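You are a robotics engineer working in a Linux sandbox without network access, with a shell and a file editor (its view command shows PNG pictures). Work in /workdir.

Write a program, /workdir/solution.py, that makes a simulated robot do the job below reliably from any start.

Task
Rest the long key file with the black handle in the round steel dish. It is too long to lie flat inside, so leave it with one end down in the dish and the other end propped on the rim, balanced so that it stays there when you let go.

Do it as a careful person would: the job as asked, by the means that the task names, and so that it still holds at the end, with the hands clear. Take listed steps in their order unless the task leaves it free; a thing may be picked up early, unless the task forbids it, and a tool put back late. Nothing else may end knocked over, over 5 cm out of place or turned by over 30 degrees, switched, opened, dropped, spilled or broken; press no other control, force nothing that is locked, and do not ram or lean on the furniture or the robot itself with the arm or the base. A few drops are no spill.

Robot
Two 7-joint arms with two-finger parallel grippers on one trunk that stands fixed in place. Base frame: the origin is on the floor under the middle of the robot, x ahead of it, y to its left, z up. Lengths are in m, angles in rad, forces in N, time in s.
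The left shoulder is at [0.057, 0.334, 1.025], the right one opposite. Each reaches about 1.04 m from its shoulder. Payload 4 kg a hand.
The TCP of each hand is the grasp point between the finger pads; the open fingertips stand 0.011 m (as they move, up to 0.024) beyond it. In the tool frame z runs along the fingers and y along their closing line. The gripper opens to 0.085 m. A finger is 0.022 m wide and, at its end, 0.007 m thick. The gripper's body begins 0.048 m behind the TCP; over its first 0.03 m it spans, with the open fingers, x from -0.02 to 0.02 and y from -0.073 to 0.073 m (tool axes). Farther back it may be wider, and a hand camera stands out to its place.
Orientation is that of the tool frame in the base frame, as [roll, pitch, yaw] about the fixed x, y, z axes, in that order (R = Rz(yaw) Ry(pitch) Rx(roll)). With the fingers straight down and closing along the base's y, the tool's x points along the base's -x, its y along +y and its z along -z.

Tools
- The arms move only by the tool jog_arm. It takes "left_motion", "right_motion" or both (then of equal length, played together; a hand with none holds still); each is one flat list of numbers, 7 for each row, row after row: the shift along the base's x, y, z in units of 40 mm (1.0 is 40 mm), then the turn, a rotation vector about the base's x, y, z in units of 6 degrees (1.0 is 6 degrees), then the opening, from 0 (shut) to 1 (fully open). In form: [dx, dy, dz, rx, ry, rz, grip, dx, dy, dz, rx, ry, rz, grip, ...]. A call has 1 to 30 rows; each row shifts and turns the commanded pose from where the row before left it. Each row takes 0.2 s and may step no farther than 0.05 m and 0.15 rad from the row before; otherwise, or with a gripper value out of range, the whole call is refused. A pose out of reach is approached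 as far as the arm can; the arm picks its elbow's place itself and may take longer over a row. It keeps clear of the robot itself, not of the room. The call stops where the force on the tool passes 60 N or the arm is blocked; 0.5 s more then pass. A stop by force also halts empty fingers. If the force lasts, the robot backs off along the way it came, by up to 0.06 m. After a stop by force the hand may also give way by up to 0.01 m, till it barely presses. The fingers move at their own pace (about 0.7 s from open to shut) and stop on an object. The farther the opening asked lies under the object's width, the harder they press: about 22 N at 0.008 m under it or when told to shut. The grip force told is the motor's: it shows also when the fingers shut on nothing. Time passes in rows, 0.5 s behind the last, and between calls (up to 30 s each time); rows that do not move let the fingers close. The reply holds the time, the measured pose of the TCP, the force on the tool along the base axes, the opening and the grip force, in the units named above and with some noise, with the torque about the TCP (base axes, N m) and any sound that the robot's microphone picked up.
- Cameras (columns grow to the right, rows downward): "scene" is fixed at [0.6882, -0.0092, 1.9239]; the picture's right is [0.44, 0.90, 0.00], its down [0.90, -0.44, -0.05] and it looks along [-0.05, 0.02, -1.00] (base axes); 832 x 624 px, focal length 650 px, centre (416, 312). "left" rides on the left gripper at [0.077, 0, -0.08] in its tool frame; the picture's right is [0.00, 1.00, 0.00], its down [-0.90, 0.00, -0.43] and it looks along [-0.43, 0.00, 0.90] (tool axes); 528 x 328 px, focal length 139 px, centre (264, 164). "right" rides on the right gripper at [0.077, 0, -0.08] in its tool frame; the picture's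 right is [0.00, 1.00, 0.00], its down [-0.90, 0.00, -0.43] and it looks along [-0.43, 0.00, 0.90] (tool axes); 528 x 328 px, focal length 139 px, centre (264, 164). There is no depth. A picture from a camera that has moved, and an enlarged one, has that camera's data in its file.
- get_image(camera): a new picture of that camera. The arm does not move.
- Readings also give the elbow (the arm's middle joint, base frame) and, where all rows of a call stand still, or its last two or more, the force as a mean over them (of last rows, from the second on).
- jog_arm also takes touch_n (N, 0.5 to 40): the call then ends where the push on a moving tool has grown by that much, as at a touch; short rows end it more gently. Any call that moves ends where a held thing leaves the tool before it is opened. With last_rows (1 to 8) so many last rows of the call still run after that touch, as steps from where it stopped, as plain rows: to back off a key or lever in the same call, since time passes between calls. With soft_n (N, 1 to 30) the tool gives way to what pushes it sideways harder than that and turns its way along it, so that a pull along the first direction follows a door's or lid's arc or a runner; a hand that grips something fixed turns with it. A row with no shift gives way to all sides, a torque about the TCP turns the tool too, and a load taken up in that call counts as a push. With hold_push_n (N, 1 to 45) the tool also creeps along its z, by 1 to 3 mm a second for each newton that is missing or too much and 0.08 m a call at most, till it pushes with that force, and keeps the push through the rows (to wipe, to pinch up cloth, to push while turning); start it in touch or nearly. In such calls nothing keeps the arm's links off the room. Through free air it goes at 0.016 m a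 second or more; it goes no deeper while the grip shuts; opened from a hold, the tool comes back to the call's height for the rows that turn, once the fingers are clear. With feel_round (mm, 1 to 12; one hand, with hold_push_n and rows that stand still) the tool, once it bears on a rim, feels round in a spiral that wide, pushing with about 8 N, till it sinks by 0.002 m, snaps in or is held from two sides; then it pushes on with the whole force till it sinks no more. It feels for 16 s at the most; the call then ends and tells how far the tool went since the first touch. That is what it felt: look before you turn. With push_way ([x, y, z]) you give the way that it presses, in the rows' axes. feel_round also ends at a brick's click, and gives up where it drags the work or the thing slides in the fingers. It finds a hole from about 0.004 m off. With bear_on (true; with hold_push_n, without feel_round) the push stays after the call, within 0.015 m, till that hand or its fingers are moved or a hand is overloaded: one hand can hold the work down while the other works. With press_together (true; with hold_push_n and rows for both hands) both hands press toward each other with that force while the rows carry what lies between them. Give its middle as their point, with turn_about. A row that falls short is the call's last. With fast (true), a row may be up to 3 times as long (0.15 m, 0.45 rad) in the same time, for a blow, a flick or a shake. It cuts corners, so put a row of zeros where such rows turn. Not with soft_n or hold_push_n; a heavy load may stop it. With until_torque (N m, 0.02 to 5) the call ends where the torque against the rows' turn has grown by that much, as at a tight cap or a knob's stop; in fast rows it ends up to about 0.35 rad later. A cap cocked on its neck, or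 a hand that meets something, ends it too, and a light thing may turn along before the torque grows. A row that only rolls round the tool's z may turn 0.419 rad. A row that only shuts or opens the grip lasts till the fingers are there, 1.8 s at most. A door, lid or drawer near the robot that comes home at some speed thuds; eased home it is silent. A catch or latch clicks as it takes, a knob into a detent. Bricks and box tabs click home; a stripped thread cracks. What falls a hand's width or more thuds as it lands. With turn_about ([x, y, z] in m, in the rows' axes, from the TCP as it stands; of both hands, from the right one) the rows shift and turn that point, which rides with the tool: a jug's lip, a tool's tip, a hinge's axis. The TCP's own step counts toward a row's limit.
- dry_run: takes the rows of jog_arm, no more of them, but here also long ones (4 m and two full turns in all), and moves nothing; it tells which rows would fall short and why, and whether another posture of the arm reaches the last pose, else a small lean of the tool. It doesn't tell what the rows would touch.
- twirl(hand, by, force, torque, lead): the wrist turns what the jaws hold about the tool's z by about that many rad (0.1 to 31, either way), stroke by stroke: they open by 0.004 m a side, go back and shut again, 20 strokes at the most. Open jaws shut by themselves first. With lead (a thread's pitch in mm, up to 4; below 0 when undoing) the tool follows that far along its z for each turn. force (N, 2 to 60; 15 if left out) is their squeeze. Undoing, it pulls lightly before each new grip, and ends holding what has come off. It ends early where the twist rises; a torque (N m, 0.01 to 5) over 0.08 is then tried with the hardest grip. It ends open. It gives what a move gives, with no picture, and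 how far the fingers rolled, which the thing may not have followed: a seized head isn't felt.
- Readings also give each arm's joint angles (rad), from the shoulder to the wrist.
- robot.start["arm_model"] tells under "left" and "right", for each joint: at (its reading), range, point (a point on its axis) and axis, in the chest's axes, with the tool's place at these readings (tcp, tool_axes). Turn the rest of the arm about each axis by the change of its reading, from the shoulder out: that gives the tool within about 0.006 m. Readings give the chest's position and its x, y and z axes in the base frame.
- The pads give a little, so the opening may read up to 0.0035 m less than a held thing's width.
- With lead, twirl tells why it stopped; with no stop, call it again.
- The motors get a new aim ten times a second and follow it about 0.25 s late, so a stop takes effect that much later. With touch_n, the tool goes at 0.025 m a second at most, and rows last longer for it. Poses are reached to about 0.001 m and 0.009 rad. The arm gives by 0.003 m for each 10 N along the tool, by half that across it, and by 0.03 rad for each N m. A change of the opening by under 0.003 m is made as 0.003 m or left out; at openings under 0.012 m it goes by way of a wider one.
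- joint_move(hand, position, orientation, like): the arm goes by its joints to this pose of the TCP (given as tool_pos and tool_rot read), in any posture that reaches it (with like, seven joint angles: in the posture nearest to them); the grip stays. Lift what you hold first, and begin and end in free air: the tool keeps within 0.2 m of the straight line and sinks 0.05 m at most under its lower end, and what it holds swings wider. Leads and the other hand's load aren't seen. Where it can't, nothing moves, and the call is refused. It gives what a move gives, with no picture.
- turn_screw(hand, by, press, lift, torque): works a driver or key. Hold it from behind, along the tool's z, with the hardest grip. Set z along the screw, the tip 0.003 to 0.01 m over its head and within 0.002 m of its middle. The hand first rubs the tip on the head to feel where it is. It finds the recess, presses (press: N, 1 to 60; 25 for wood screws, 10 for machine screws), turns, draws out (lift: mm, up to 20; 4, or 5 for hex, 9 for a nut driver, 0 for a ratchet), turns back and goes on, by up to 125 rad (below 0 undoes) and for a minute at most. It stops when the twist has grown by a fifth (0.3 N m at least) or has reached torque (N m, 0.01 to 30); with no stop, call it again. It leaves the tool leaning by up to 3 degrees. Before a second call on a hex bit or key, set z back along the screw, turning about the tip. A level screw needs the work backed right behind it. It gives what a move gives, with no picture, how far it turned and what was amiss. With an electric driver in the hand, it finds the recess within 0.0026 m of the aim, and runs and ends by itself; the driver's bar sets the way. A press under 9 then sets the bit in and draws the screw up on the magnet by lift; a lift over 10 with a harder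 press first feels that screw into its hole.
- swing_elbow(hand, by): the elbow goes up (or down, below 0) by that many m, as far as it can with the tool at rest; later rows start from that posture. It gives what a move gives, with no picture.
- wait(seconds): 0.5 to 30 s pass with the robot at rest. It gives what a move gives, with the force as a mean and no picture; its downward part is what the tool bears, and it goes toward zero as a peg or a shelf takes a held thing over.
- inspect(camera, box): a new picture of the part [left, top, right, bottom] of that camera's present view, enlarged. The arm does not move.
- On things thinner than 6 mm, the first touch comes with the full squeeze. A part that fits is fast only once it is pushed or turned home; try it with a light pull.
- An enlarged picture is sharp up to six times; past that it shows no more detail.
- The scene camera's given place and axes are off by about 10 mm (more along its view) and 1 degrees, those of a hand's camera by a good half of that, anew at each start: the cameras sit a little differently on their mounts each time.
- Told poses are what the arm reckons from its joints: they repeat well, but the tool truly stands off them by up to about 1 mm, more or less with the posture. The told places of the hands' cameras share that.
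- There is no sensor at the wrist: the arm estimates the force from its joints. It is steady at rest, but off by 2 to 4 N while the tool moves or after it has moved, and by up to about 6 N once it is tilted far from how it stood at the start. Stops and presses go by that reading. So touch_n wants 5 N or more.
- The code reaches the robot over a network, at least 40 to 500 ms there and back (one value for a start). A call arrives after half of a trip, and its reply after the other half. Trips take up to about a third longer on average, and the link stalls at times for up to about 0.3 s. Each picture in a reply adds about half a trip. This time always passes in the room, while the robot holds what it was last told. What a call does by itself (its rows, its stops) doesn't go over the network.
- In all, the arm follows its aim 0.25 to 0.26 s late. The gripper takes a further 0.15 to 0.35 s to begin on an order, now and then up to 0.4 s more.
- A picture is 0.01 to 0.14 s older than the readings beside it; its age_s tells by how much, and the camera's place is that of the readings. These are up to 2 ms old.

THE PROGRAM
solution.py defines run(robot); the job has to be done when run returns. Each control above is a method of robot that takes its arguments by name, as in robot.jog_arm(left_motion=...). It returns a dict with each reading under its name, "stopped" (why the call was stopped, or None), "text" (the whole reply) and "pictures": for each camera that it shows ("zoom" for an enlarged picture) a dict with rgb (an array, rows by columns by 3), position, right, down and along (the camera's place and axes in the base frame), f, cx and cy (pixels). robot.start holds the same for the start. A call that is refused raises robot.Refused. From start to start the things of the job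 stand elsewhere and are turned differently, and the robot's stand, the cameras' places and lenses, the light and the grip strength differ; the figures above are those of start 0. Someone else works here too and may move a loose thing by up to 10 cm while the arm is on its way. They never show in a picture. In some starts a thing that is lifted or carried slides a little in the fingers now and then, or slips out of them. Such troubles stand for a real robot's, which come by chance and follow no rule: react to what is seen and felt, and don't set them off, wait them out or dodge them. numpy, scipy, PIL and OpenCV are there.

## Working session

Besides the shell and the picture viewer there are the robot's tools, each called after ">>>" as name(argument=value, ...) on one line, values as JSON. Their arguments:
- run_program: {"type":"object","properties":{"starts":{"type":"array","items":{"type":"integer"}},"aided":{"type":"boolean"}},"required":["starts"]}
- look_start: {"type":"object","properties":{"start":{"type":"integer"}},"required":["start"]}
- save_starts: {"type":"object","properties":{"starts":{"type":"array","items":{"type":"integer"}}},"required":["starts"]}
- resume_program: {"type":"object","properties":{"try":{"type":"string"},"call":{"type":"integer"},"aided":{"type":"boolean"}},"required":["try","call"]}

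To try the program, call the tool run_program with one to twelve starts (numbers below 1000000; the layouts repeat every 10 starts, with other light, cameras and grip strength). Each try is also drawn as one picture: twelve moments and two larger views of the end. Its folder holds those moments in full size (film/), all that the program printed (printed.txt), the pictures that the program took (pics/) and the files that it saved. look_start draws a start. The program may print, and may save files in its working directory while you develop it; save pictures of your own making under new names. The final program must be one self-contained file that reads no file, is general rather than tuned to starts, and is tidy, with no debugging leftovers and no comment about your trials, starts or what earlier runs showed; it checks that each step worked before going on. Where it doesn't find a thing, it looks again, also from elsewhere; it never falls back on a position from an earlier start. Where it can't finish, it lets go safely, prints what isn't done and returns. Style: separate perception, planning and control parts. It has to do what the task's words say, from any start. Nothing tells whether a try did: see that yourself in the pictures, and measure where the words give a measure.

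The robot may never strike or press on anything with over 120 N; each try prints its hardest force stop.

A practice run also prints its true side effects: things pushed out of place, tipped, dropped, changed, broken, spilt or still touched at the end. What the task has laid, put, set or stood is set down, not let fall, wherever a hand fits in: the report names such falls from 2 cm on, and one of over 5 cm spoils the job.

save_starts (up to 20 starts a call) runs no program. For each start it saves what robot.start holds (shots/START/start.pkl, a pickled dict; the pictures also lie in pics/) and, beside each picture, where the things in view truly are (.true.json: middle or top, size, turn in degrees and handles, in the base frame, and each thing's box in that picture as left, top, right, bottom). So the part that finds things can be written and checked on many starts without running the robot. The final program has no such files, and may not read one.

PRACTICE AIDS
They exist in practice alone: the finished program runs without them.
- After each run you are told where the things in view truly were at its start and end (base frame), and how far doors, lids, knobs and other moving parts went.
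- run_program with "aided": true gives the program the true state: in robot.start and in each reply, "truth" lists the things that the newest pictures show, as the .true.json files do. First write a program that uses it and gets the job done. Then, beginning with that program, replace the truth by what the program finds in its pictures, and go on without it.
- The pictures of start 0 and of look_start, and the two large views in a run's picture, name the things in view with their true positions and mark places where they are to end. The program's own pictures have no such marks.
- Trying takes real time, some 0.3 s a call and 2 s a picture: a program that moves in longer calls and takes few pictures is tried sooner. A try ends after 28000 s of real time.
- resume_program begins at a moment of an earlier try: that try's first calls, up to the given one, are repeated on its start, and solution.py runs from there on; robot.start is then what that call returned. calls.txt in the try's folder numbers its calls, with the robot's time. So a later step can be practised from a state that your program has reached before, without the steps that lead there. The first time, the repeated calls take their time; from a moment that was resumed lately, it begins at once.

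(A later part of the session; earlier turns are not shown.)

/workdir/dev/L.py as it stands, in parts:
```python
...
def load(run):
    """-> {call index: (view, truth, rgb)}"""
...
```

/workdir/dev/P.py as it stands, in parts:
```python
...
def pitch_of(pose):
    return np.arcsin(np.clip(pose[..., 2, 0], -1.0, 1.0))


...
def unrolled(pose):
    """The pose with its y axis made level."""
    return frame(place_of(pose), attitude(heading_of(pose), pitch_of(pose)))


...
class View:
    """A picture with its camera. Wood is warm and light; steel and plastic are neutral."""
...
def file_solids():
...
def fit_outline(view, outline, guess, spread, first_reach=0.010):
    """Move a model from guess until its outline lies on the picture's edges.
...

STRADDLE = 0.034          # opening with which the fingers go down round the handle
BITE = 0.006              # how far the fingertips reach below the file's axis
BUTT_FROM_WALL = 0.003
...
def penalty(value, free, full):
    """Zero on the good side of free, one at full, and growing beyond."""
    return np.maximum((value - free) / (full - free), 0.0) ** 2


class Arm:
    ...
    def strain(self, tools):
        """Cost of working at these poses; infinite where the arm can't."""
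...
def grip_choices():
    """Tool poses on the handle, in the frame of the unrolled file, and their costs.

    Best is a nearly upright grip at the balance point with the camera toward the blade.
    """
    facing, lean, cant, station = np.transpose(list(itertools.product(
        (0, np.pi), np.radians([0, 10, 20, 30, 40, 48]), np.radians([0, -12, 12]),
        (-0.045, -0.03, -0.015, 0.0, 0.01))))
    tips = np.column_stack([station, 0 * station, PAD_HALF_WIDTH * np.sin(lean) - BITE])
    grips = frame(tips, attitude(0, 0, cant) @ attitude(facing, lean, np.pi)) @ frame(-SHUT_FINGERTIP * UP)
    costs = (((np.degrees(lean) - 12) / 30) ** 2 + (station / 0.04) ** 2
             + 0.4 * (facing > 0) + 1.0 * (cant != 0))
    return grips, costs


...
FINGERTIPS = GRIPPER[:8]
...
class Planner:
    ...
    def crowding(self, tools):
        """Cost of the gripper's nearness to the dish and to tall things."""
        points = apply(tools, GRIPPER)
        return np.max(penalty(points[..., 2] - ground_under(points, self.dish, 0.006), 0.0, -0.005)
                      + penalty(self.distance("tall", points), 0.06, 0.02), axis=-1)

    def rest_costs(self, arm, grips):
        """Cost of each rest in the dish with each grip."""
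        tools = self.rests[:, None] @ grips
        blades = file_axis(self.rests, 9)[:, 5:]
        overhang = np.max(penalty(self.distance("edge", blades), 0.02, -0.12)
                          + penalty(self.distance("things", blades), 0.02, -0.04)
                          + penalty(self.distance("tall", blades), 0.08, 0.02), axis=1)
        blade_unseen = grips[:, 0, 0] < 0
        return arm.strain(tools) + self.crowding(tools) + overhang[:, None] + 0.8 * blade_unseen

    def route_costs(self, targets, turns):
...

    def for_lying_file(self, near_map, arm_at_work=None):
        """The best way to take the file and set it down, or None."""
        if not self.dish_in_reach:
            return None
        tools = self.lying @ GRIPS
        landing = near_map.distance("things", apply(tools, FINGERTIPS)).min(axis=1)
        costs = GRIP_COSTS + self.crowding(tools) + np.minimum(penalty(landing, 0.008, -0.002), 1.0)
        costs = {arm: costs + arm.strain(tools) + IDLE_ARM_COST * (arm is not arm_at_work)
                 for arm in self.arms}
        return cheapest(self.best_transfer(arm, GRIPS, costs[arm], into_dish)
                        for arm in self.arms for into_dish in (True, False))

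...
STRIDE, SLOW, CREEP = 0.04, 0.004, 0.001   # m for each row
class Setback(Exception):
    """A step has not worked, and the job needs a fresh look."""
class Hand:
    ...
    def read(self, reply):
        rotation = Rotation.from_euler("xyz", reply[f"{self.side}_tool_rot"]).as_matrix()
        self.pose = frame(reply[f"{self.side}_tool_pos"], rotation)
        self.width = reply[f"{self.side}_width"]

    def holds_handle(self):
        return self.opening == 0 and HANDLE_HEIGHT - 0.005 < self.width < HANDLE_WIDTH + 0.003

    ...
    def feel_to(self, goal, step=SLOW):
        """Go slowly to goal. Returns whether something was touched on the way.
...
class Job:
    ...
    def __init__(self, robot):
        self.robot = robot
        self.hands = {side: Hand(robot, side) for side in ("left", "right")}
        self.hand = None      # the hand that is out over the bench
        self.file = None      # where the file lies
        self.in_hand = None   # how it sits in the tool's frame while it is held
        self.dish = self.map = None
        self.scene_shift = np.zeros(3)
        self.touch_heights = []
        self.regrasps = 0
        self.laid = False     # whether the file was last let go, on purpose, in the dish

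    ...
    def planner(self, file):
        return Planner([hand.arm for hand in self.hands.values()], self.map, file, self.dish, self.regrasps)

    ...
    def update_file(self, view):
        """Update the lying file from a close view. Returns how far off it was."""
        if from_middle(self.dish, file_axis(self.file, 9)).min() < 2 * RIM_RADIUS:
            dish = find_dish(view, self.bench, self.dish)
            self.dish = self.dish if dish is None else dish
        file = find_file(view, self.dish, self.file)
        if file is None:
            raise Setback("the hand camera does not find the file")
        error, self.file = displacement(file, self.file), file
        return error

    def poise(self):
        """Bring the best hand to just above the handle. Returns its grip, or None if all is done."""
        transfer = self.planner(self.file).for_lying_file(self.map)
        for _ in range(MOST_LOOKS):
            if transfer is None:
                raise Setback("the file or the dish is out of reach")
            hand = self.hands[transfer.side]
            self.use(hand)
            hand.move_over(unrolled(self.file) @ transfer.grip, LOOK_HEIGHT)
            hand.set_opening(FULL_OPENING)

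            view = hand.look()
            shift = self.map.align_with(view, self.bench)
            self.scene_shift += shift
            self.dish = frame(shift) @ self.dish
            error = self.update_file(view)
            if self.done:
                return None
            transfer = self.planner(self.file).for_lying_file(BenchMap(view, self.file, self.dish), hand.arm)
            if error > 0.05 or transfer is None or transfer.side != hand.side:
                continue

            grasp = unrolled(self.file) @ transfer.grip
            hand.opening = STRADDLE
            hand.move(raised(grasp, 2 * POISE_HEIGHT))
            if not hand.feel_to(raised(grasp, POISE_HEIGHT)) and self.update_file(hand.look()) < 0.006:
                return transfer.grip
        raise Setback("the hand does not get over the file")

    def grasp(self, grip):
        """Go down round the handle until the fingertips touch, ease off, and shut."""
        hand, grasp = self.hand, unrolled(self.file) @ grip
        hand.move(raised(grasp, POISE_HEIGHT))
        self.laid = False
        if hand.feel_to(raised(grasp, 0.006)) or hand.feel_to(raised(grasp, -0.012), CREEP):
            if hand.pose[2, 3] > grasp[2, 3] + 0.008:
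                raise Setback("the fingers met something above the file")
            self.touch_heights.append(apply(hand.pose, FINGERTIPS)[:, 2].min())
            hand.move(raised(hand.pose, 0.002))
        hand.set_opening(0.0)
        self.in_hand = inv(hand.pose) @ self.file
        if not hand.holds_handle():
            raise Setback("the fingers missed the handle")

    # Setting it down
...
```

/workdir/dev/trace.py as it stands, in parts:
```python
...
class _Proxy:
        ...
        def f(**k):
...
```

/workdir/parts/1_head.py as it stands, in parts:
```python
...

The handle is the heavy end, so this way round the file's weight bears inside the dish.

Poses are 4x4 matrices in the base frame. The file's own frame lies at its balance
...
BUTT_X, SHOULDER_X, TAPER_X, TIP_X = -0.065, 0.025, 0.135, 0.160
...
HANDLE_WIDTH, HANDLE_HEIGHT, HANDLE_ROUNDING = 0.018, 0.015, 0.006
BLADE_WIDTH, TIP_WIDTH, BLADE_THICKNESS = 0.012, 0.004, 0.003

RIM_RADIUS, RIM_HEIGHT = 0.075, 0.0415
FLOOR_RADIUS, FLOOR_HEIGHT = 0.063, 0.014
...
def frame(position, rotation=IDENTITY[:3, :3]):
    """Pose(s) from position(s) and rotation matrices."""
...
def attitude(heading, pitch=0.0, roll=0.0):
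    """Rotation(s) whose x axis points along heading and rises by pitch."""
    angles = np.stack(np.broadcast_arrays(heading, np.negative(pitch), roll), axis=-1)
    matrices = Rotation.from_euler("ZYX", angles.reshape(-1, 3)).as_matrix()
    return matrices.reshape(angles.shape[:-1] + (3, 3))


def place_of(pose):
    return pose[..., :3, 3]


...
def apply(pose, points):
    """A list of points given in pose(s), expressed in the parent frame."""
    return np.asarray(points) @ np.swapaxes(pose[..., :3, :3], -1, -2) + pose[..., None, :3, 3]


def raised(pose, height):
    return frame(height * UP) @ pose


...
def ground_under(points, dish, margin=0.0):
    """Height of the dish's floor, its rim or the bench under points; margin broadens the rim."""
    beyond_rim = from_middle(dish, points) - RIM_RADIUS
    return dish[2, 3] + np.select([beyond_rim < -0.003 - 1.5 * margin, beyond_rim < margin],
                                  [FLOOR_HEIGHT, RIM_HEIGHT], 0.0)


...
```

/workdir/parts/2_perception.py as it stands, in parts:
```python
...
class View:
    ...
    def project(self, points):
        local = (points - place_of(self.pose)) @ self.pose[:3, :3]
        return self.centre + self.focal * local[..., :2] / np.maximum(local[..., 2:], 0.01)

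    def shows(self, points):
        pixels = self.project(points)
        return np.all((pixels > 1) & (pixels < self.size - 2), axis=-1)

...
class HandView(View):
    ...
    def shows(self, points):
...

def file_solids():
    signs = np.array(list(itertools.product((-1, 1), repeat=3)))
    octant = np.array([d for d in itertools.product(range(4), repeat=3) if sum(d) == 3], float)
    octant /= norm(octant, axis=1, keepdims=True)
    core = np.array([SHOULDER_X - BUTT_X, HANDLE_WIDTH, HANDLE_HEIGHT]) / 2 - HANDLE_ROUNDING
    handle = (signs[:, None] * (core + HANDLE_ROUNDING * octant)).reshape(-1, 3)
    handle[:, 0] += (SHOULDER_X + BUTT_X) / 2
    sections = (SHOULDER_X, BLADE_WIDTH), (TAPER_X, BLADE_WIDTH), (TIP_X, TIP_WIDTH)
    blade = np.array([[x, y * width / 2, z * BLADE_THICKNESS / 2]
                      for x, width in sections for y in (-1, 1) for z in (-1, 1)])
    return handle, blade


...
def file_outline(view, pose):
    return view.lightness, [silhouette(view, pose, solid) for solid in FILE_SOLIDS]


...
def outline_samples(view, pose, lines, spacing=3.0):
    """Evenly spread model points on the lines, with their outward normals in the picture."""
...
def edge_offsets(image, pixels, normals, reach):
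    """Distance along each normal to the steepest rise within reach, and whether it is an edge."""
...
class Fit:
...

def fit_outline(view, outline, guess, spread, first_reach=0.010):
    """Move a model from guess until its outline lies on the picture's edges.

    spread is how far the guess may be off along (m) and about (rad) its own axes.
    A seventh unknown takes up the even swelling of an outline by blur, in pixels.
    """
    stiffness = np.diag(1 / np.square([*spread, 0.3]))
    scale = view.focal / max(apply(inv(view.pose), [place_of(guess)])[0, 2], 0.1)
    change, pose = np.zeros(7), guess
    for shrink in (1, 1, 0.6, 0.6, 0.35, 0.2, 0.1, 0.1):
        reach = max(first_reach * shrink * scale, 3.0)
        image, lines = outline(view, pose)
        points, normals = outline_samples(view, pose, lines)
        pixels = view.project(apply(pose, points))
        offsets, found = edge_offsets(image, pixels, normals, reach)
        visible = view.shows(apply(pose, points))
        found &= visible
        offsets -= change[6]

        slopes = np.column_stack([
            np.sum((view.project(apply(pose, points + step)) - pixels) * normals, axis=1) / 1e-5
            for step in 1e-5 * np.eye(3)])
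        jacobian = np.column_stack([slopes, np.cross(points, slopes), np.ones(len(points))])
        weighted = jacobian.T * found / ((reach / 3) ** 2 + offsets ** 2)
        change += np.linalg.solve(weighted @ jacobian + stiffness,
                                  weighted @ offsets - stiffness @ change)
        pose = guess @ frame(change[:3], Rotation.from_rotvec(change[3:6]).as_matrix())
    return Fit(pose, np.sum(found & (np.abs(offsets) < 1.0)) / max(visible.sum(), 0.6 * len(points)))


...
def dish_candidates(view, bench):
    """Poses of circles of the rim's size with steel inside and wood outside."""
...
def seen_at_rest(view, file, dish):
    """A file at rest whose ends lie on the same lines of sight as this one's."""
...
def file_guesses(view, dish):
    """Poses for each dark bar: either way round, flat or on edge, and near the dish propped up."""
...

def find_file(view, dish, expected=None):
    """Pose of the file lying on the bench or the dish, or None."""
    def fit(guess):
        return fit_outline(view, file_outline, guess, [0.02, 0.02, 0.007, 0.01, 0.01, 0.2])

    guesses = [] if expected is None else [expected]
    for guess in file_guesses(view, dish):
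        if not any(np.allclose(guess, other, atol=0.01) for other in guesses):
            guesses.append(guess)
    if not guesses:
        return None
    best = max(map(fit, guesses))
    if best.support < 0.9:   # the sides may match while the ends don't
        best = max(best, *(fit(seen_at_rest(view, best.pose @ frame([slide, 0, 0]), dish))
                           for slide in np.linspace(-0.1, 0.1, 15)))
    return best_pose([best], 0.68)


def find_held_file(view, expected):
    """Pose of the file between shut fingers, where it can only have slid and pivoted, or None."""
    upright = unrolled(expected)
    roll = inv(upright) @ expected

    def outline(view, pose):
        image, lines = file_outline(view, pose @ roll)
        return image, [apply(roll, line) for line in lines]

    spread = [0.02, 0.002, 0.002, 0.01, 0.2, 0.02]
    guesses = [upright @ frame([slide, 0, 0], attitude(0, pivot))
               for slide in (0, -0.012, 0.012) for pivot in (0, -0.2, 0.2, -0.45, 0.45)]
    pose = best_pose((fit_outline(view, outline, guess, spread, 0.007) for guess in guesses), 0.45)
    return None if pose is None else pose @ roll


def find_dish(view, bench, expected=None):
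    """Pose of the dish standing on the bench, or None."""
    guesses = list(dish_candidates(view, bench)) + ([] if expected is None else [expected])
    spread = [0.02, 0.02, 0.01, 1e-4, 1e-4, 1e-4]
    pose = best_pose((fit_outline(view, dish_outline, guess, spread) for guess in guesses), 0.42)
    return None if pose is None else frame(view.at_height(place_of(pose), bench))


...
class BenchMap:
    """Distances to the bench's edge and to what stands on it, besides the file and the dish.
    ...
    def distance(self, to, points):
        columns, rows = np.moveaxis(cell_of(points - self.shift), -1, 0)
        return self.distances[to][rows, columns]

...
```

```bash
cd /workdir && sed -n 1,60p runs/011_start22/trace.txt | grep -v '\*' | cut -c1-200 | head -24; cat runs/011_start22/printed.txt; python - <<'E'
import pickle
for run in ('011_start22','011_start38'):
    log=pickle.load(open(f'runs/{run}/log.pkl','rb'))
    last=None
    for i,(n,k,r) in enumerate(log):
        for t in r.get('truth') or []:
            if 'dish' in t['name']:
                s=(t['centre'],t['yaw'],t['tilt'])
                if s!=last:print(run,i,n,r.get('t'),s, list((r.get('pictures') or {}).keys()))
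                last=s
E
```

```text
2   joi l 0  t 8.2 [0.3301, 0.6519, 1.1649] w 0.0851 0.0 F [0.0, -1.2, -1.3] q [-0.8  0.3  0.1  1.2 -0.   1.7  0. ] 
4   joi r 0  t 17.3 [0.3297, -0.6515, 1.1645] w 0.0851 0.0 F [1.1, 0.5, 1.3] q [-0.8  0.3  0.   1.2 -0.   1.7  0. ] 
6   jog r 30  t 26.7 [0.6038, 0.0838, 0.9694] w 0.0851 0.0 F [-0.4, -1.5, 0.9] q [ 0.6  0.9 -0.4  0.7  0.4  1.4 -0.8] 
7   jog r 1  t 27.5 [0.6041, 0.0862, 0.9691] w 0.0851 0.1 F [-0.2, -1.3, 1.0] q [ 0.6  0.9 -0.4  0.7  0.4  1.4 -0.8] 
9   jog r 2  t 31.3 [0.6093, 0.1064, 0.9336] w 0.0346 0.2 F [-0.1, 1.0, 0.3] q [ 0.6  1.  -0.4  0.7  0.5  1.4 -0.8] 
10   jog r 8 T t 33.6 [0.6093, 0.1072, 0.9038] w 0.0346 0.1 F [-0.2, 0.4, 1.2] q [ 0.6  1.  -0.4  0.8  0.5  1.3 -0.8] 
12   jog r 1  t 35.9 [0.6086, 0.1061, 0.9044] w 0.0346 0.1 F [0.4, 0.7, 0.5] q [ 0.6  1.  -0.4  0.8  0.5  1.3 -0.8] 
13   jog r 6 T t 37.7 [0.6082, 0.1072, 0.8817] w 0.0346 0.1 F [0.7, 0.7, 1.7] q [ 0.6  1.  -0.4  0.8  0.5  1.2 -0.8] 
14   jog r 19 T t 40.9 [0.6078, 0.1077, 0.8744] w 0.0346 0.2 F [1.0, 0.7, 2.6] q [ 0.6  1.  -0.4  0.9  0.5  1.2 -0.8] stopped in row 13 (right hand): the force on the tool changed by as much as was as
15   jog r 12 T t 42.8 [0.608, 0.1074, 0.8744] w 0.0346 0.2 F [0.5, 0.7, 1.9] q [ 0.6  1.  -0.4  0.9  0.5  1.2 -0.8] stopped in row 6 (right hand): the force on the tool changed by as much as was aske
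16   jog r 1  t 43.6 [0.6077, 0.1076, 0.8766] w 0.0346 0.1 F [0.5, 0.6, -0.2] q [ 0.6  1.  -0.4  0.9  0.5  1.2 -0.8] 
17   jog r 3  t 45.2 [0.6077, 0.1076, 0.8765] w 0.0179 25.9 F [0.4, 0.6, -0.2] q [ 0.6  1.  -0.4  0.9  0.5  1.2 -0.8] 
18   jog r 3  t 46.5 [0.6073, 0.1074, 0.9498] w 0.0179 25.4 F [-0.7, 0.1, -2.4] q [ 0.6  1.  -0.4  0.7  0.5  1.4 -0.8] 
20   jog r 16  t 51.0 [0.7254, -0.2774, 0.9612] w 0.0179 25.4 F [1.2, 0.5, -0.1] q [-0.3  0.7 -0.6  1.3  0.4  0.8 -0.1] 
21   jog r 6  t 53.9 [0.7253, -0.2775, 0.9611] w 0.0 20.0 F [1.8, -0.2, 0.2] q [-0.3  0.7 -0.6  1.3  0.4  0.8 -0.1] 
22   jog r 1  t 54.7 [0.7253, -0.2775, 0.961] w 0.0 19.9 F [1.8, -0.1, 0.2] q [-0.3  0.7 -0.6  1.3  0.4  0.8 -0.1] 
23   jog r 3  t 56.5 [0.7254, -0.2771, 0.9623] w 0.0338 0.0 F [1.6, -0.4, -0.1] q [-0.3  0.7 -0.6  1.3  0.4  0.8 -0.1] 
24   jog r 2  t 57.6 [0.7252, -0.2768, 0.9895] w 0.0338 0.0 F [1.9, -1.0, -0.1] q [-0.3  0.7 -0.6  1.2  0.4  0.9 -0.1] 
25   jog r 22  t 62.6 [0.3302, -0.6526, 1.1643] w 0.0851 0.0 F [0.5, 1.1, 0.6] q [-1.   0.3 -0.2  1.2  0.1  1.7 -0. ] 
26   joi r 0  t 64.3 [0.3294, -0.6514, 1.165] w 0.0851 0.1 F [0.0, -0.7, 0.5] q [-0.9  0.3  0.   1.2 -0.   1.7  0. ] 
28   jog r 19  t 70.9 [0.6933, -0.3622, 0.9915] w 0.0851 0.0 F [0.0, -0.8, -0.8] q [-0.1  0.6 -0.2  1.3  0.3  0.9 -0.6] 
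30   jog r 2  t 74.7 [0.6928, -0.3651, 0.9618] w 0.0346 0.1 F [-0.1, -0.6, -0.1] q [-0.1  0.6 -0.1  1.4  0.3  0.9 -0.6] 
31   jog r 8 T t 76.9 [0.6927, -0.3656, 0.9329] w 0.0346 0.0 F [0.1, 0.0, 1.2] q [-0.1  0.6 -0.1  1.4  0.3  0.8 -0.6] 
33   jog r 1  t 79.2 [0.6921, -0.3648, 0.9316] w 0.0346 0.0 F [0.5, -0.3, -0.3] q [-0.1  0.6 -0.1  1.4  0.3  0.7 -0.7] 
Setback: the file has slipped out of the fingers.
Setback: the file has slipped out of the fingers.
Done: the file rests with its handle in the dish and its blade on the rim.
011_start22 0 start 0.0 ([0.705, -0.307, 0.871], 49.0, 0) ['scene', 'right', 'left']
011_start22 21 jog_arm 53.9 ([0.676, -0.357, 0.871], 54.0, 0) []
011_start38 0 start 0.0 ([0.776, -0.148, 0.871], 26.0, 0) ['scene', 'right', 'left']
011_start38 30 jog_arm 73.5 ([0.726, -0.116, 0.871], 27.0, 0) []
011_start38 42 jog_arm 94.2 ([0.726, -0.115, 0.871], 27.0, 0) []
```

View /workdir/runs/011_start22/film.png

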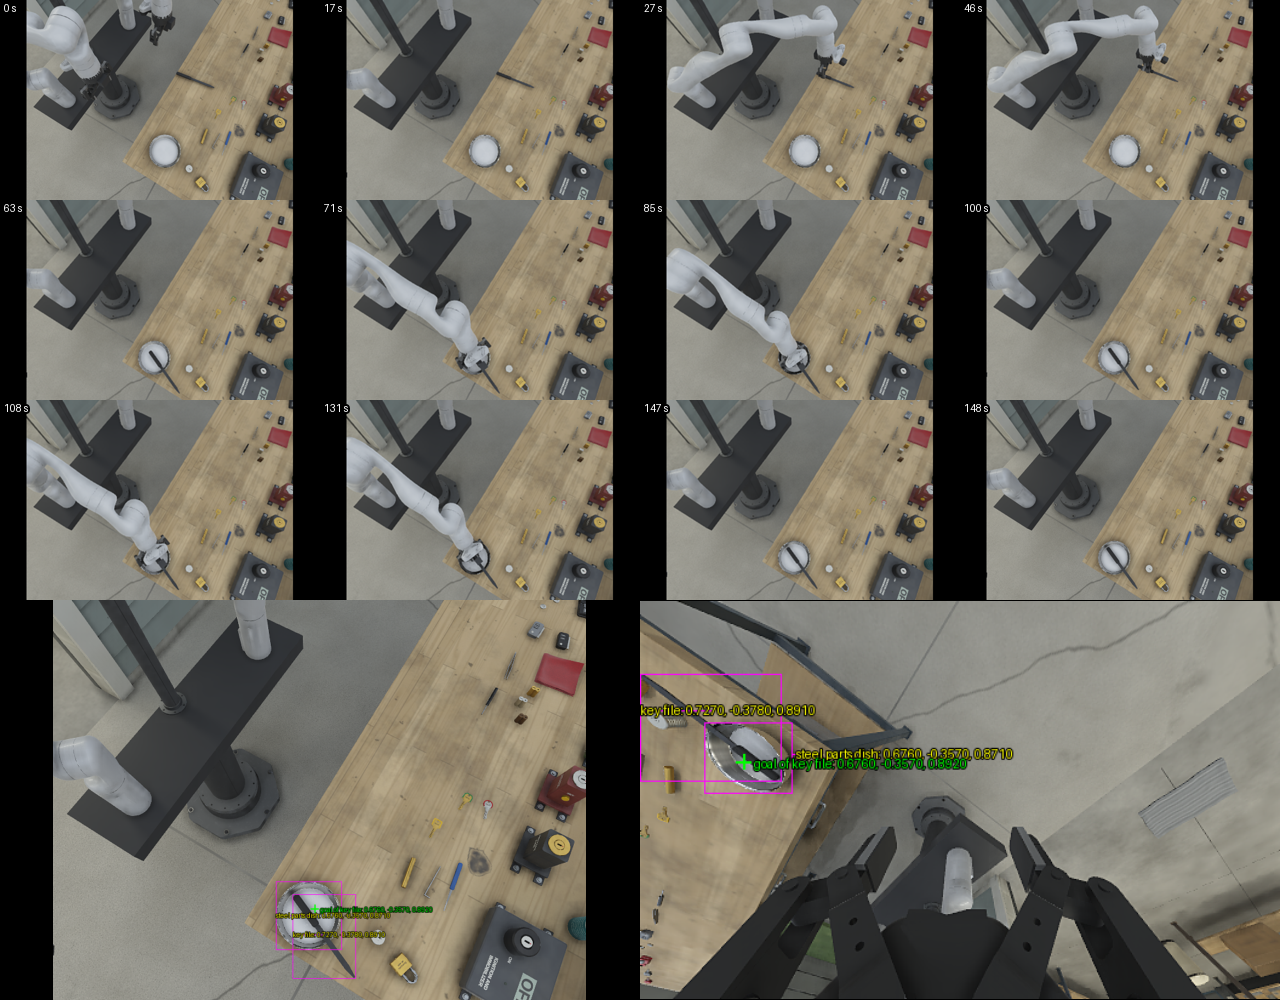

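```bash
cd /workdir && python - <<'E'
import pickle
for run,idx in (('011_start22',(19,20,21,22)),('011_start38',(20,21,22,29,30,31))):
    log=pickle.load(open(f'runs/{run}/log.pkl','rb'))
    for i in idx:
        n,k,r=log[i]
        print(run,i,n,r.get('t'),[(t['name'][:5],t['centre'],t['yaw'],t['tilt']) for t in r.get('truth') or [] if 'dish' in t['name'] or 'key file' in t['name']], r.get('right_tool_pos'),r.get('left_tool_pos'),[l for l in r['text'].split('\n') if 'sound' in l or 'heard' in l])
E
grep -n 'STAGED\|SETBACK' runs/011_start38/trace.txt; sed -n '/^28 /,/^33 /p' runs/011_start38/trace.txt | cut -c1-180
```

```text
011_start22 19 get_image None [('key f', [0.661, 0.113, 0.931], 6.0, 0), ('steel', [0.705, -0.307, 0.871], 49.0, 0)] None None []
011_start22 20 jog_arm 51.0 [('key f', [0.78, -0.263, 0.954], 15.0, 12), ('steel', [0.705, -0.307, 0.871], 49.0, 0)] [0.7254, -0.2774, 0.9612] [0.33, 0.6518, 1.1648] []
011_start22 21 jog_arm 53.9 [('key f', [0.744, -0.387, 0.894], -23.0, 168), ('steel', [0.676, -0.357, 0.871], 54.0, 0)] [0.7253, -0.2775, 0.9611] [0.3299, 0.6519, 1.1648] []
011_start22 22 jog_arm 54.7 [('key f', [0.744, -0.387, 0.894], -23.0, 168), ('steel', [0.676, -0.357, 0.871], 54.0, 0)] [0.7253, -0.2775, 0.961] [0.3299, 0.6519, 1.1648] []
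011_start38 20 jog_arm 50.1 [('key f', [0.822, -0.197, 0.953], 52.0, 13), ('steel', [0.776, -0.148, 0.871], 26.0, 0)] [0.7874, -0.2428, 0.9597] [0.3295, 0.6519, 1.1648] []
011_start38 21 jog_arm 52.9 [('key f', [0.878, -0.245, 0.857], 19.0, 180), ('steel', [0.776, -0.148, 0.871], 26.0, 0)] [0.7875, -0.2431, 0.9598] [0.3294, 0.6519, 1.1648] []
011_start38 22 jog_arm 53.7 [('key f', [0.878, -0.245, 0.857], 19.0, 180), ('steel', [0.776, -0.148, 0.871], 26.0, 0)] [0.7875, -0.2431, 0.9598] [0.3294, 0.6519, 1.1648] []
011_start38 29 get_image None [('key f', [0.878, -0.245, 0.857], 19.0, 180), ('steel', [0.776, -0.148, 0.871], 26.0, 0)] None None []
011_start38 30 jog_arm 73.5 [('key f', [0.878, -0.245, 0.857], 19.0, 180), ('steel', [0.726, -0.116, 0.871], 27.0, 0)] [0.8242, -0.2645, 0.9363] [0.3294, 0.6519, 1.1648] []
011_start38 31 jog_arm 75.8 [('key f', [0.878, -0.245, 0.857], 19.0, 180), ('steel', [0.726, -0.116, 0.871], 27.0, 0)] [0.8249, -0.2649, 0.9057] [0.3294, 0.6519, 1.1648] []
25:* STAGED DROP 0.09584332201825436 -133.11855926279736
28:* SETBACK the file has slipped out of the fingers
54:* STAGED DROP 0.034241901687567945 -97.88871597657115
57:* SETBACK the file has slipped out of the fingers
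28   jog r 25  t 70.0 [0.8089, -0.263, 0.9677] w 0.0853 0.2 F [1.4, -0.6, 0.5] q [-0.   0.9 -0.3  0.7  0.2  1.2  0.2] 
29 * find_dish HandView [0.98] [ 776.1 -148.1  871. ] [0. 0.]  ERR [ 0.1 -0.1  0. ] true [0.776, -0.148, 0.871] 26.0 0 [0.85, 0.892]
29 * find_file HandView [0.97] [ 877.7 -245.9  856.5] [19.2  0.5]  ERR [-0.3 -0.9 -0.5] true [0.878, -0.245, 0.857] 19.0 180 [0.85, 0.865]
* plan right c=0.21 s=1 lean=20.0 cant=-0 tip=[ 0.   0.  -2.2] -> DISH [ 779.8 -146.6  886. ] 22
30   jog r 2  t 73.5 [0.8242, -0.2645, 0.9363] w 0.0346 0.1 F [1.4, -1.2, 0.3] q [-0.1  1.  -0.3  0.7  0.2  1.1  0.2] 
31   jog r 8 T t 75.8 [0.8249, -0.2649, 0.9057] w 0.0346 0.1 F [0.9, -0.5, 1.0] q [-0.1  1.  -0.3  0.7  0.2  1.1  0.2] 
32 * find_dish HandView [0.59, 0.03] [ 726.1 -116.4  871. ] [0. 0.]  ERR [ 0.1 -0.4  0. ] true [0.726, -0.116, 0.871] 27.0 0 [0.85, 0.892]
32 * find_file HandView [0.98] [ 876.8 -245.8  856.9] [19.1  1.1]  ERR [-1.2 -0.8 -0.1] true [0.878, -0.245, 0.857] 19.0 180 [0.85, 0.865]
33   jog r 1  t 77.8 [0.8243, -0.2636, 0.9058] w 0.0346 0.1 F [3.0, -0.5, 1.4] q [-0.   1.  -0.3  0.8  0.2  1.   0.2] 
```

```bash
cd /workdir && cat > tmp/e.py <<'E'
import sys;sys.path.insert(0,'dev')
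from L import *
ims=[]
for run,idx in (('runs/011_start29',(29,32,50,64,89,102)),):
    V=load(run)
    for i in idx:
        v,T,rgb=V[i];f=T['key file']
        if i==29:print(T.keys(),f)
        pitch=np.arcsin((f['foot_top_z'][1]-f['foot_top_z'][0]-.018)/.225)
        R=attitude(np.radians(f['yaw']),pitch,np.pi/2);p=frame(f['centre']-R[:,0]*.0475,R)
        S=4;im=cv2.resize(rgb[:,:,::-1],None,fx=S,fy=S,interpolation=cv2.INTER_CUBIC)
        for line in file_outline(v,p)[1]:
            cv2.polylines(im,[np.rint((v.project(apply(p,line))+.5)*S-.5).astype(np.int32)],False,(0,255,0),1)
        c=int(v.project(place_of(p))[0]*S);ims.append(im[100:1100,c-130:c+130])
cv2.imwrite('tmp/m.png',np.hstack(ims))
E
python tmp/e.py
```

```text
dict_keys(['key file', 'steel parts dish', 'plug follower', 'main bench picks drawer', 'lock cylinder', 'tension wrench', 'door key', 'padlock', 'rake pick']) {'name': 'key file', 'centre': [0.758, -0.143, 0.897], 'size': [0.225, 0.018, 0.015], 'yaw': 24.0, 'tilt': 90, 'foot_top_z': [0.864, 0.931]}
```

View /workdir/tmp/m.png

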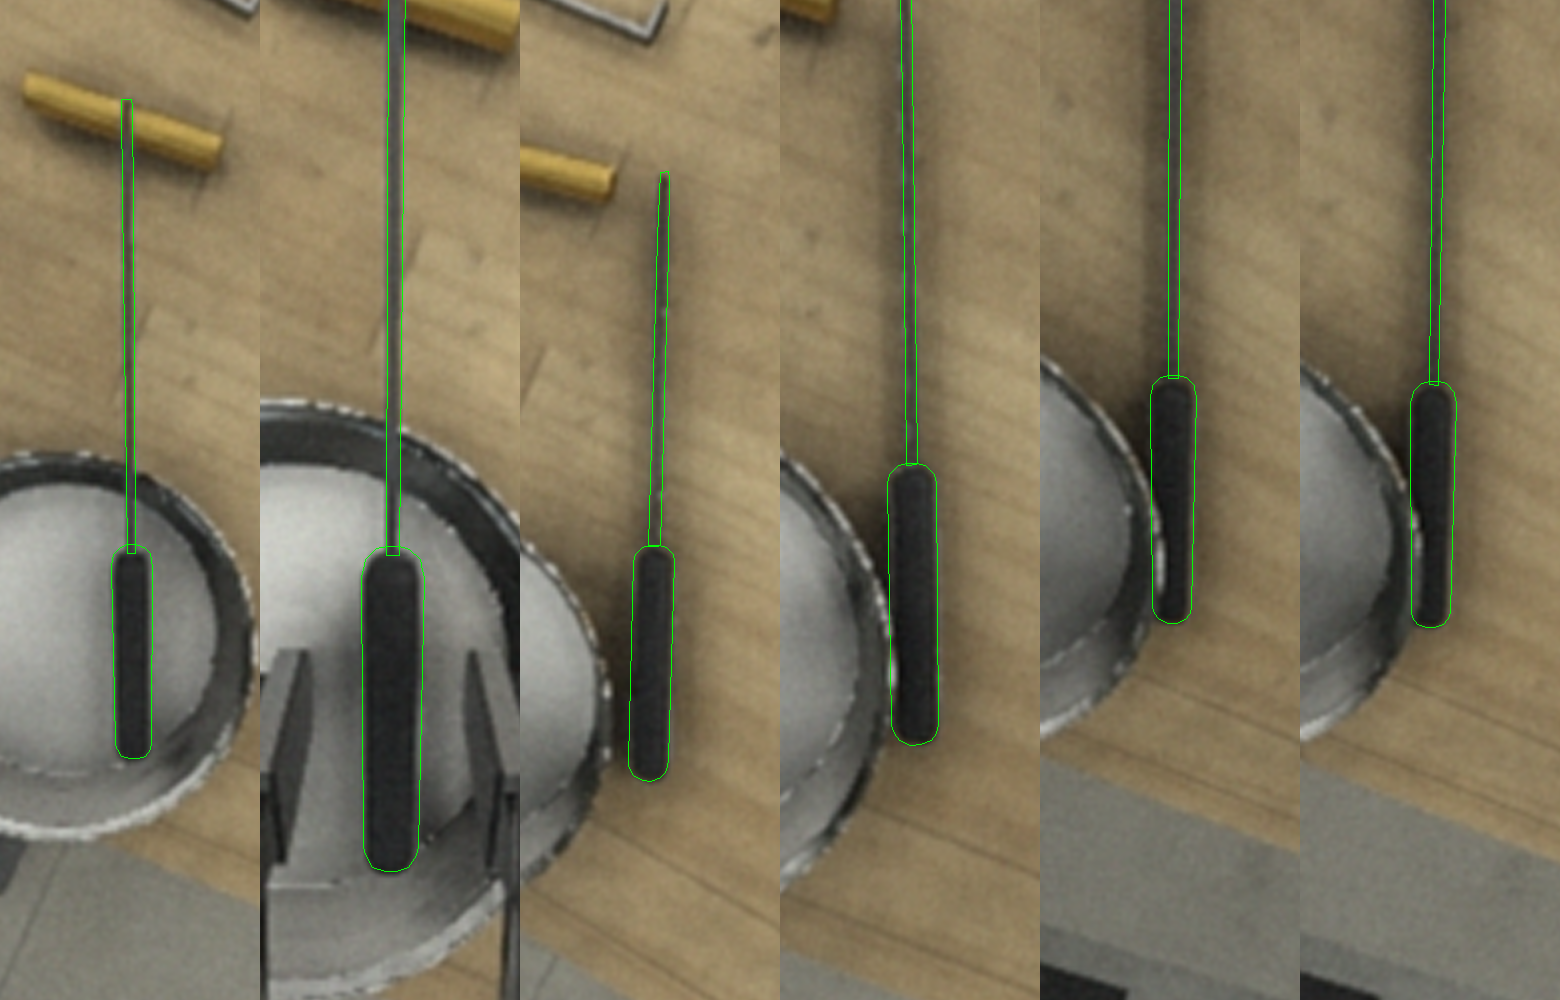

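```bash
cd /workdir && cat > tmp/e2.py <<'E'
import sys;sys.path.insert(0,'dev')
from L import *
import glob
for run in sorted(glob.glob('runs/011_start*'))[1:]:
    V=load(run);n=0
    for i,(v,T,rgb) in V.items():
        if not isinstance(v,HandView) or 'key file' not in T:continue
        f=T['key file'];edge=60<f['tilt']<120
        if not edge and i>12:continue
        n+=1
        if n>7:break
        pitch=np.arcsin(max(0,f['foot_top_z'][1]-f['foot_top_z'][0]-(.018 if edge else .015))/.225)
        R=attitude(np.radians(f['yaw']),pitch,np.pi/2*edge);p=frame(f['centre']-R[:,0]*.0475,R)
        img,lines=file_outline(v,p);o=[]
        for k,line in enumerate(lines):
            pts,nr=outline_samples(v,p,[line],1.);W=apply(p,pts);off,fd=edge_offsets(img,v.project(W),nr,3.);fd&=v.shows(W)
            d=apply(inv(v.pose),W)[:,2]/v.focal*1e3
            with np.errstate(all='ignore'):
              for m in ([fd] if k==0 else [fd&(pts[:,0]<.08),fd&(pts[:,0]>.08)&(pts[:,0]<.135),fd&(pts[:,0]>.14)]):
                a,b=m&(nr[:,0]>.9),m&(nr[:,0]<-.9)
                o.append(f"{np.median((off*d)[a])+np.median((off*d)[b]):5.1f}({np.median(d[a]):.1f})" if a.any() and b.any() else '   -      ')
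        print(run[-2:],i,'E' if edge else 'F',*o)
E
python tmp/e2.py
```

```text
21 7 F  -1.3(1.6)   0.0(1.6)  -0.2(1.5)  -0.3(1.5)
21 10 F  -1.4(1.1)   0.5(1.0)   0.7(0.9)   0.3(0.8)
22 8 F  -1.7(1.6)  -0.2(1.5)   0.1(1.4)  -0.3(1.3)
22 11 F  -1.7(1.2)  -0.1(1.0)   0.3(0.9)   0.2(0.9)
23 7 F  -1.4(1.6)  -0.0(1.4)  -0.3(1.3)  -0.3(1.2)
23 10 F  -1.5(1.2)   0.1(1.0)   0.1(0.9)  -0.1(0.8)
28 8 F  -0.9(1.5)   0.0(1.5)   0.4(1.4)   0.3(1.4)
28 11 F  -1.1(1.1)   0.6(0.9)   0.8(0.8)   0.5(0.8)
28 49 E  -1.9(1.5)   2.8(1.6)   2.2(1.7)   2.6(1.8)
28 52 E  -2.1(1.1)   1.4(1.2)   1.0(1.2)   1.0(1.2)
28 63 E  -2.0(1.5)   2.7(1.6)   2.4(1.7)   2.6(1.8)
28 66 E  -2.1(1.2)   1.3(1.2)   1.4(1.2)   1.1(1.3)
28 77 E  -1.9(1.6)   2.7(1.6)   2.4(1.7)   2.4(1.8)
29 7 F  -1.9(1.5)  -0.2(1.5)   0.0(1.5)  -0.0(1.4)
29 10 F  -1.8(1.1)   1.2(1.0)   1.3(1.0)  -0.1(1.0)
29 29 E  -2.2(1.5)   0.9(1.4)   0.9(1.3)   0.7(1.2)
29 32 E  -2.0(1.0)  -0.1(0.9)  -0.1(0.8)  -0.2(0.7)
29 40 E  -1.8(0.8)  -0.3(0.6)  -0.4(0.5)    -      
29 50 E  -2.0(1.6)   0.9(1.5)   0.9(1.5)   0.9(1.5)
29 53 E  -2.7(1.0)  -0.9(1.0)  -0.9(1.0)  -0.8(0.9)
31 7 F  -1.9(1.6)  -0.4(1.5)  -0.2(1.4)   0.1(1.3)
31 10 F  -1.6(1.1)   0.5(1.0)   0.4(0.9)   0.4(0.8)
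31 50 E  -1.7(1.5)   0.9(1.4)   1.1(1.3)   0.9(1.3)
31 53 E  -2.0(1.1)  -0.3(1.0)  -0.3(0.9)  -0.2(0.9)
31 59 E  -1.7(0.8)  -0.7(0.7)  -0.5(0.6)    -      
31 61 E  -1.7(0.8)  -0.7(0.7)  -0.5(0.6)    -      
31 63 E  -1.6(0.8)  -0.7(0.7)  -0.4(0.6)    -      
38 8 F  -0.8(1.4)   0.7(1.3)   0.6(1.2)   0.0(1.1)
38 11 F  -1.1(1.0)   0.6(0.9)   0.6(0.8)   0.5(0.7)
```

```bash
cd /workdir && cat > dev/cache.py <<'E'
import sys;sys.path.insert(0,'/workdir/dev')
from L import *
import L,os,re
def pose_of(T):
    f=T['key file'];edge=60<f['tilt']<120
    pitch=np.arcsin(max(0,f['foot_top_z'][1]-f['foot_top_z'][0]-(.018 if edge else .015))/.225)
    R=attitude(np.radians(f['yaw']),pitch,np.pi/2*edge);return frame(f['centre']-R[:,0]*.0475,R)
def cached(run):
    fn=f'/workdir/tmp/c_{os.path.basename(run)}.pkl'
    if not os.path.exists(fn):
        out={}
        for i,(v,T,rgb) in load(run).items():
            d={k:x for k,x in v.__dict__.items() if k in('pose','focal','centre','eye','tool','opening')};out[i]=(d,T,rgb)
        pickle.dump(out,open(fn,'wb'))
    for i,(d,T,rgb) in pickle.load(open(fn,'rb')).items():
        P=d['pose'];v=View(dict(right=P[:3,0],down=P[:3,1],along=P[:3,2],position=P[:3,3],f=d['focal'],cx=0,cy=0,rgb=rgb));v.__dict__.update(d)
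        if 'eye' in d:v.__class__=HandView
        yield i,v,T,rgb
E
cat > tmp/e3.py <<'E'
import sys;sys.path.insert(0,'dev')
from cache import *
import P
S0=[s.copy() for s in P.FILE_SOLIDS]
def solids(inset,insx,th):
    P.HANDLE_WIDTH=.018-2*inset;P.HANDLE_HEIGHT=.015-2*inset;P.BLADE_THICKNESS=th;P.HANDLE_ROUNDING=.006-inset
    h,b=P.file_solids();h[:,0]-=np.sign(h[:,0]+.02)*insx;return h,b
VAR={'old':tuple(S0),'.8/0':solids(.0008,0,.0025),'.8/.8':solids(.0008,.0008,.0025),'.6/.6':solids(.0006,.0006,.0025),'1/1':solids(.001,.001,.0025)}
R={};rng=np.random.default_rng(0)
for run in sorted(glob.glob('runs/01[01]_start*')):
    for i,v,T,rgb in cached(run):
        if not isinstance(v,HandView) or 'key file' not in T:continue
        p=pose_of(T);edge=abs(p[2,2])<.7;held=v.opening<.025
        facing=v.tool[:3,0]@p[:3,0]>0
        if held and not facing:continue
        for k,s in VAR.items():
            P.FILE_SOLIDS=s
            if held:
                up=unrolled(p);roll=inv(up)@p
                def outline(view,pose):
                    im,ls=P.file_outline(view,pose@roll);return im,[apply(roll,l) for l in ls]
                f=fit_outline(v,outline,up,[0.02, 0.002, 0.002, 0.01, 0.2, 0.02],.007)
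            else:f=fit_outline(v,P.file_outline,p,[0.02, 0.02, 0.007, 0.01, 0.01, 0.2])
            e=(place_of(f.pose)-place_of(p))@unrolled(p)[:3,:3]*1e3
            R.setdefault((('held' if held else 'lie')+('E' if edge else 'F'),k),[]).append([*e,np.degrees(pitch_of(f.pose)-pitch_of(p)),f.support*100])
for k in sorted(R):a=np.array(R[k]);print(k,len(a),np.median(a,0),np.percentile(np.abs(a[:,:4]),90,axis=0),np.percentile(a[:,4],10).round())
E
time python tmp/e3.py
```

```text
('heldE', '.6/.6') 7 [-0.4  0.2  0.1  0.5 86.6] [1.  0.9 0.8 4.1] 76.0
('heldE', '.8/.8') 7 [-0.1  0.2  0.4  0.4 87.3] [0.7 0.9 0.8 3.3] 77.0
('heldE', '.8/0') 7 [-0.9  0.2 -0.1  1.5 86.9] [1.3 0.9 0.8 4.9] 77.0
('heldE', '1/1') 7 [ 0.3  0.2  0.8  0.2 87.8] [0.7 0.9 1.3 2.2] 80.0
('heldE', 'old') 7 [-1.2  0.1 -1.   0.5 84.9] [1.7 0.9 2.5 6. ] 76.0
('heldF', '.6/.6') 78 [-0.5  0.1  0.3 -0.3 89.4] [1.5 1.  1.9 1.1] 80.0
('heldF', '.8/.8') 78 [-0.2  0.1  0.4 -0.7 89.4] [1.2 1.  1.9 1.7] 80.0
('heldF', '.8/0') 78 [-1.1  0.1 -0.5 -0.1 88.8] [2.3 1.1 1.6 1.4] 78.0
('heldF', '1/1') 78 [-0.   0.1  0.6 -1.1 89.9] [1.2 1.  2.1 2.4] 80.0
('heldF', 'old') 78 [-1.2  0.1 -0.3  0.9 88.1] [2.4 1.  1.8 1.6] 78.0
('lieE', '.6/.6') 28 [-1.9  0.8 -5.2  1.3 91.1] [3.9 1.3 8.9 3.9] 84.0
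('lieE', '.8/.8') 28 [-1.6  0.6 -3.9  1.2 92. ] [3.5 1.2 7.8 3.4] 86.0
('lieE', '.8/0') 28 [-2.3  0.6 -5.5  2.  91.8] [ 4.4  1.5 10.3  5.2] 86.0
('lieE', '1/1') 28 [-1.4  0.6 -2.2  1.2 92. ] [3.  1.1 6.1 3.2] 86.0
('lieE', 'old') 28 [-2.5  0.8 -9.1  1.1 87. ] [ 5.   1.6 11.8  5.7] 84.0
('lieF', '.6/.6') 81 [-0.7 -0.  -0.1  0.1 97.2] [1.4 1.  1.4 0.6] 92.0
('lieF', '.8/.8') 81 [-0.6 -0.   0.1  0.  97.2] [1.3 1.1 1.7 0.4] 92.0
('lieF', '.8/0') 81 [-0.9 -0.  -0.7  0.3 97.2] [1.7 1.  2.1 0.7] 91.0
('lieF', '1/1') 81 [-0.4 -0.   0.3 -0.1 97.2] [1.3 1.1 2.  0.4] 92.0
('lieF', 'old') 81 [-1.   0.  -0.9  0.4 96.4] [1.8 1.  2.5 1.1] 91.0
real	0m14.139s
user	0m14.045s
sys	0m0.276s
```

```bash
cd /workdir && cp -r parts tmp/parts_v1 && python - <<'E'
import re
def sub(fn,*pairs):
    s=open(fn).read()
    for a,b in zip(pairs[::2],pairs[1::2]):
        assert s.count(a)>=1,(fn,a);s=s.replace(a,b)
    open(fn,'w').write(s)
open('dev/sub.py','w').write('''def sub(fn,*pairs):
    fn='/workdir/parts/'+{1:'1_head',2:'2_perception',3:'3_planning',4:'4_control',5:'5_job'}[fn]+'.py';s=open(fn).read()
    for a,b in zip(pairs[::2],pairs[1::2]):
        assert s.count(a)>=1,(fn,a);s=s.replace(a,b)
    open(fn,'w').write(s)
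''')
import sys;sys.path.insert(0,'dev');from sub import sub
sub(1,'0.012, 0.004, 0.003','0.012, 0.004, 0.0025',
'''margin broadens the rim."""''','''margin swells the rim."""''',
'[FLOOR_HEIGHT, RIM_HEIGHT], 0.0)','[FLOOR_HEIGHT, RIM_HEIGHT + margin], 0.0)')
sub(2,'''def file_solids():
''','''def file_solids():
    """Corners of the handle and the blade. The handle's sheen makes it look thinner than it is."""
''',
'(core + HANDLE_ROUNDING * octant)','(core + (HANDLE_ROUNDING - 0.0009) * octant)',
'''def fit_outline(view, outline, guess, spread, first_reach=0.010):''','''def fit_outline(view, outline, guess, spread, first_reach=0.010, least_seen=0.6):''',
'''    A seventh unknown''','''    An outline loses support when a smaller share of it than least_seen is in sight.
    A seventh unknown''',
'''    return Fit(pose, np.sum(found & (np.abs(offsets) < 1.0)) / max(visible.sum(), 0.6 * len(points)))
''','''    matched = np.sum(found & (np.abs(offsets) < 1.0))
    return Fit(pose, matched / max(visible.sum(), least_seen * len(points)))
''',
'''def find_file(view''','''def worth_trying(guesses, expected):
    """The guesses without repeats; given an expected pose, that and those near it."""
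    kept = [] if expected is None else [expected]
    for guess in guesses:
        near = expected is None or norm(place_of(guess) - place_of(expected)) < 0.2
        if near and not any(np.allclose(guess, other, atol=0.01) for other in kept):
            kept.append(guess)
    return kept


def find_file(view''',
'''    guesses = [] if expected is None else [expected]
    for guess in file_guesses(view, dish):
        if not any(np.allclose(guess, other, atol=0.01) for other in guesses):
            guesses.append(guess)
''','''    guesses = worth_trying(file_guesses(view, dish), expected)
''',
'''(fit_outline(view, outline, guess, spread, 0.007) for''','''(fit_outline(view, outline, guess, spread, 0.007, 0.3) for''',
'''list(dish_candidates(view, bench)) + ([] if expected is None else [expected])''','''worth_trying(dish_candidates(view, bench), expected)''')
sub(3,'''round the handle
''','''round the file
''',
'''    """Tool poses on the handle, in the frame of the unrolled file, and their costs.

    Best is a nearly upright grip at the balance point with the camera toward the blade.
    """
    facing, lean, cant, station = np.transpose(list(itertools.product(
        (0, np.pi), np.radians([0, 10, 20, 30, 40, 48]), np.radians([0, -12, 12]),
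        (-0.045, -0.03, -0.015, 0.0, 0.01))))
''','''    """Tool poses in the frame of the unrolled file, and their costs.

    Best is a nearly upright grip at the balance point with the camera toward the tip.
    The blade is gripped only to bring out a file whose handle the fingers can't get at.
    """
    facing, lean, station = np.transpose(list(itertools.product(
        (0, np.pi), np.radians([0, 10, 20, 30, 40, 48]),
        (-0.045, -0.03, -0.015, 0.0, 0.01, 0.06, 0.08, 0.1, 0.12))))
''',
'attitude(0, 0, cant) @ attitude(facing','attitude(facing',
'''    costs = (((np.degrees(lean) - 12) / 30) ** 2 + (station / 0.04) ** 2
             + 0.4 * (facing > 0) + 1.0 * (cant != 0))
    return grips, costs
''','''    off_balance = np.where(station < SHOULDER_X, (station / 0.04) ** 2, 1 + station / 0.1)
    return grips, ((np.degrees(lean) - 12) / 30) ** 2 + off_balance + 0.4 * (facing > 0)
''',
'''        return arm.strain(tools) + self.crowding(tools) + overhang[:, None] + 0.8 * blade_unseen
''','''        costs = arm.strain(tools) + self.crowding(tools) + overhang[:, None] + 0.8 * blade_unseen
        by_handle = apply(grips, FINGERTIPS)[..., 0].min(axis=1) < SHOULDER_X
        return np.where(by_handle, costs, np.inf)
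''',
'''    def for_lying_file(self, near_map, arm_at_work=None):
        """The best way to take the file and set it down, or None."""
''','''    def for_lying_file(self, near_map, snags, arm_at_work=None):
        """The best way to take the file and set it down, or None. Snags are where grasps failed."""
''',
'''        landing = near_map.distance("things", apply(tools, FINGERTIPS)).min(axis=1)
''','''        tips = apply(tools, FINGERTIPS)
        landing = near_map.distance("things", tips).min(axis=1)
''',
'''        costs = {arm: costs +''','''        for snag in snags:
            costs += penalty(norm(tips.mean(axis=1)[:, :2] - snag[:2], axis=1), 0.04, 0.0)
        costs = {arm: costs +''')
sub(4,'holds_handle','holds_file',
'HANDLE_HEIGHT - 0.005 < self.width < HANDLE_WIDTH + 0.003','BLADE_THICKNESS / 3 < self.width < HANDLE_WIDTH + 0.003')
sub(5,'holds_handle','holds_file',
'''        self.regrasps = 0
''','''        self.snags = []       # where the fingertips were when a grasp failed
        self.regrasps = 0
''',
'''        error, self.file =''','''        if self.touch_heights:
            file = seen_at_rest(view, file, self.dish)
        error, self.file =''',
'for_lying_file(self.map)','for_lying_file(self.map, self.snags)',
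'''            transfer = self.planner(self.file).for_lying_file(BenchMap(view, self.file, self.dish), hand.arm)
''','''            near_map = BenchMap(view, self.file, self.dish)
            transfer = self.planner(self.file).for_lying_file(near_map, self.snags, hand.arm)
''',
'''        """Go down round the handle until''','''        """Go down round the file until''',
'''        if hand.feel_to(raised(grasp, 0.006)) or hand.feel_to(raised(grasp, -0.012), CREEP):
''','''        self.snags.append(apply(grasp, FINGERTIPS).mean(axis=0))
        doubt = 0.004 if self.touch_heights else 0.012
        if hand.feel_to(raised(grasp, 0.006)) or hand.feel_to(raised(grasp, -doubt), CREEP):
''',
'''            raise Setback("the fingers missed the handle")
''','''            raise Setback("the fingers missed the file")
        self.snags.clear()
''')
E
grep -A3 '^9[4-9] ' runs/011_start29/trace.txt | grep -v '\*' | cut -c1-170 | sort -un| head; grep -h 'jog' runs/0*/trace.txt | awk '{for(i=1;i<=NF;i++)if($i=="w"&&$(i+1)<0.01)print $(i+1)}' | sort | uniq -c
```

```text
94   jog r 30  t 207.1 [0.6259, -0.2298, 0.9701] w 0.0339 0.0 F [0.8, -1.2, 0.3] q [ 0.4  1.1  0.3  0.4  0.1  2.  -2.4] 
95   jog r 10  t 210.5 [0.5922, -0.2187, 0.9708] w 0.0339 0.0 F [1.5, -1.1, -0.3] q [ 0.3  1.   0.2  0.5  0.   2.1 -2.8] 
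96   jog r 3  t 212.5 [0.5922, -0.2187, 0.9707] w 0.0851 0.1 F [1.5, -1.1, -0.4] q [ 0.3  1.   0.2  0.5  0.   2.1 -2.8] 
98   jog r 1  t 215.3 [0.5913, -0.2192, 0.9707] w 0.0851 0.1 F [1.9, -1.5, -0.8] q [ 0.3  1.   0.2  0.5  0.   2.  -2.8] 
99   joi r 0  t 224.1 [0.3298, -0.6518, 1.1643] w 0.0851 0.1 F [1.6, -0.7, 0.7] q [-0.8  0.3  0.1  1.2 -0.   1.7  0. ] 
     32 0.0
```

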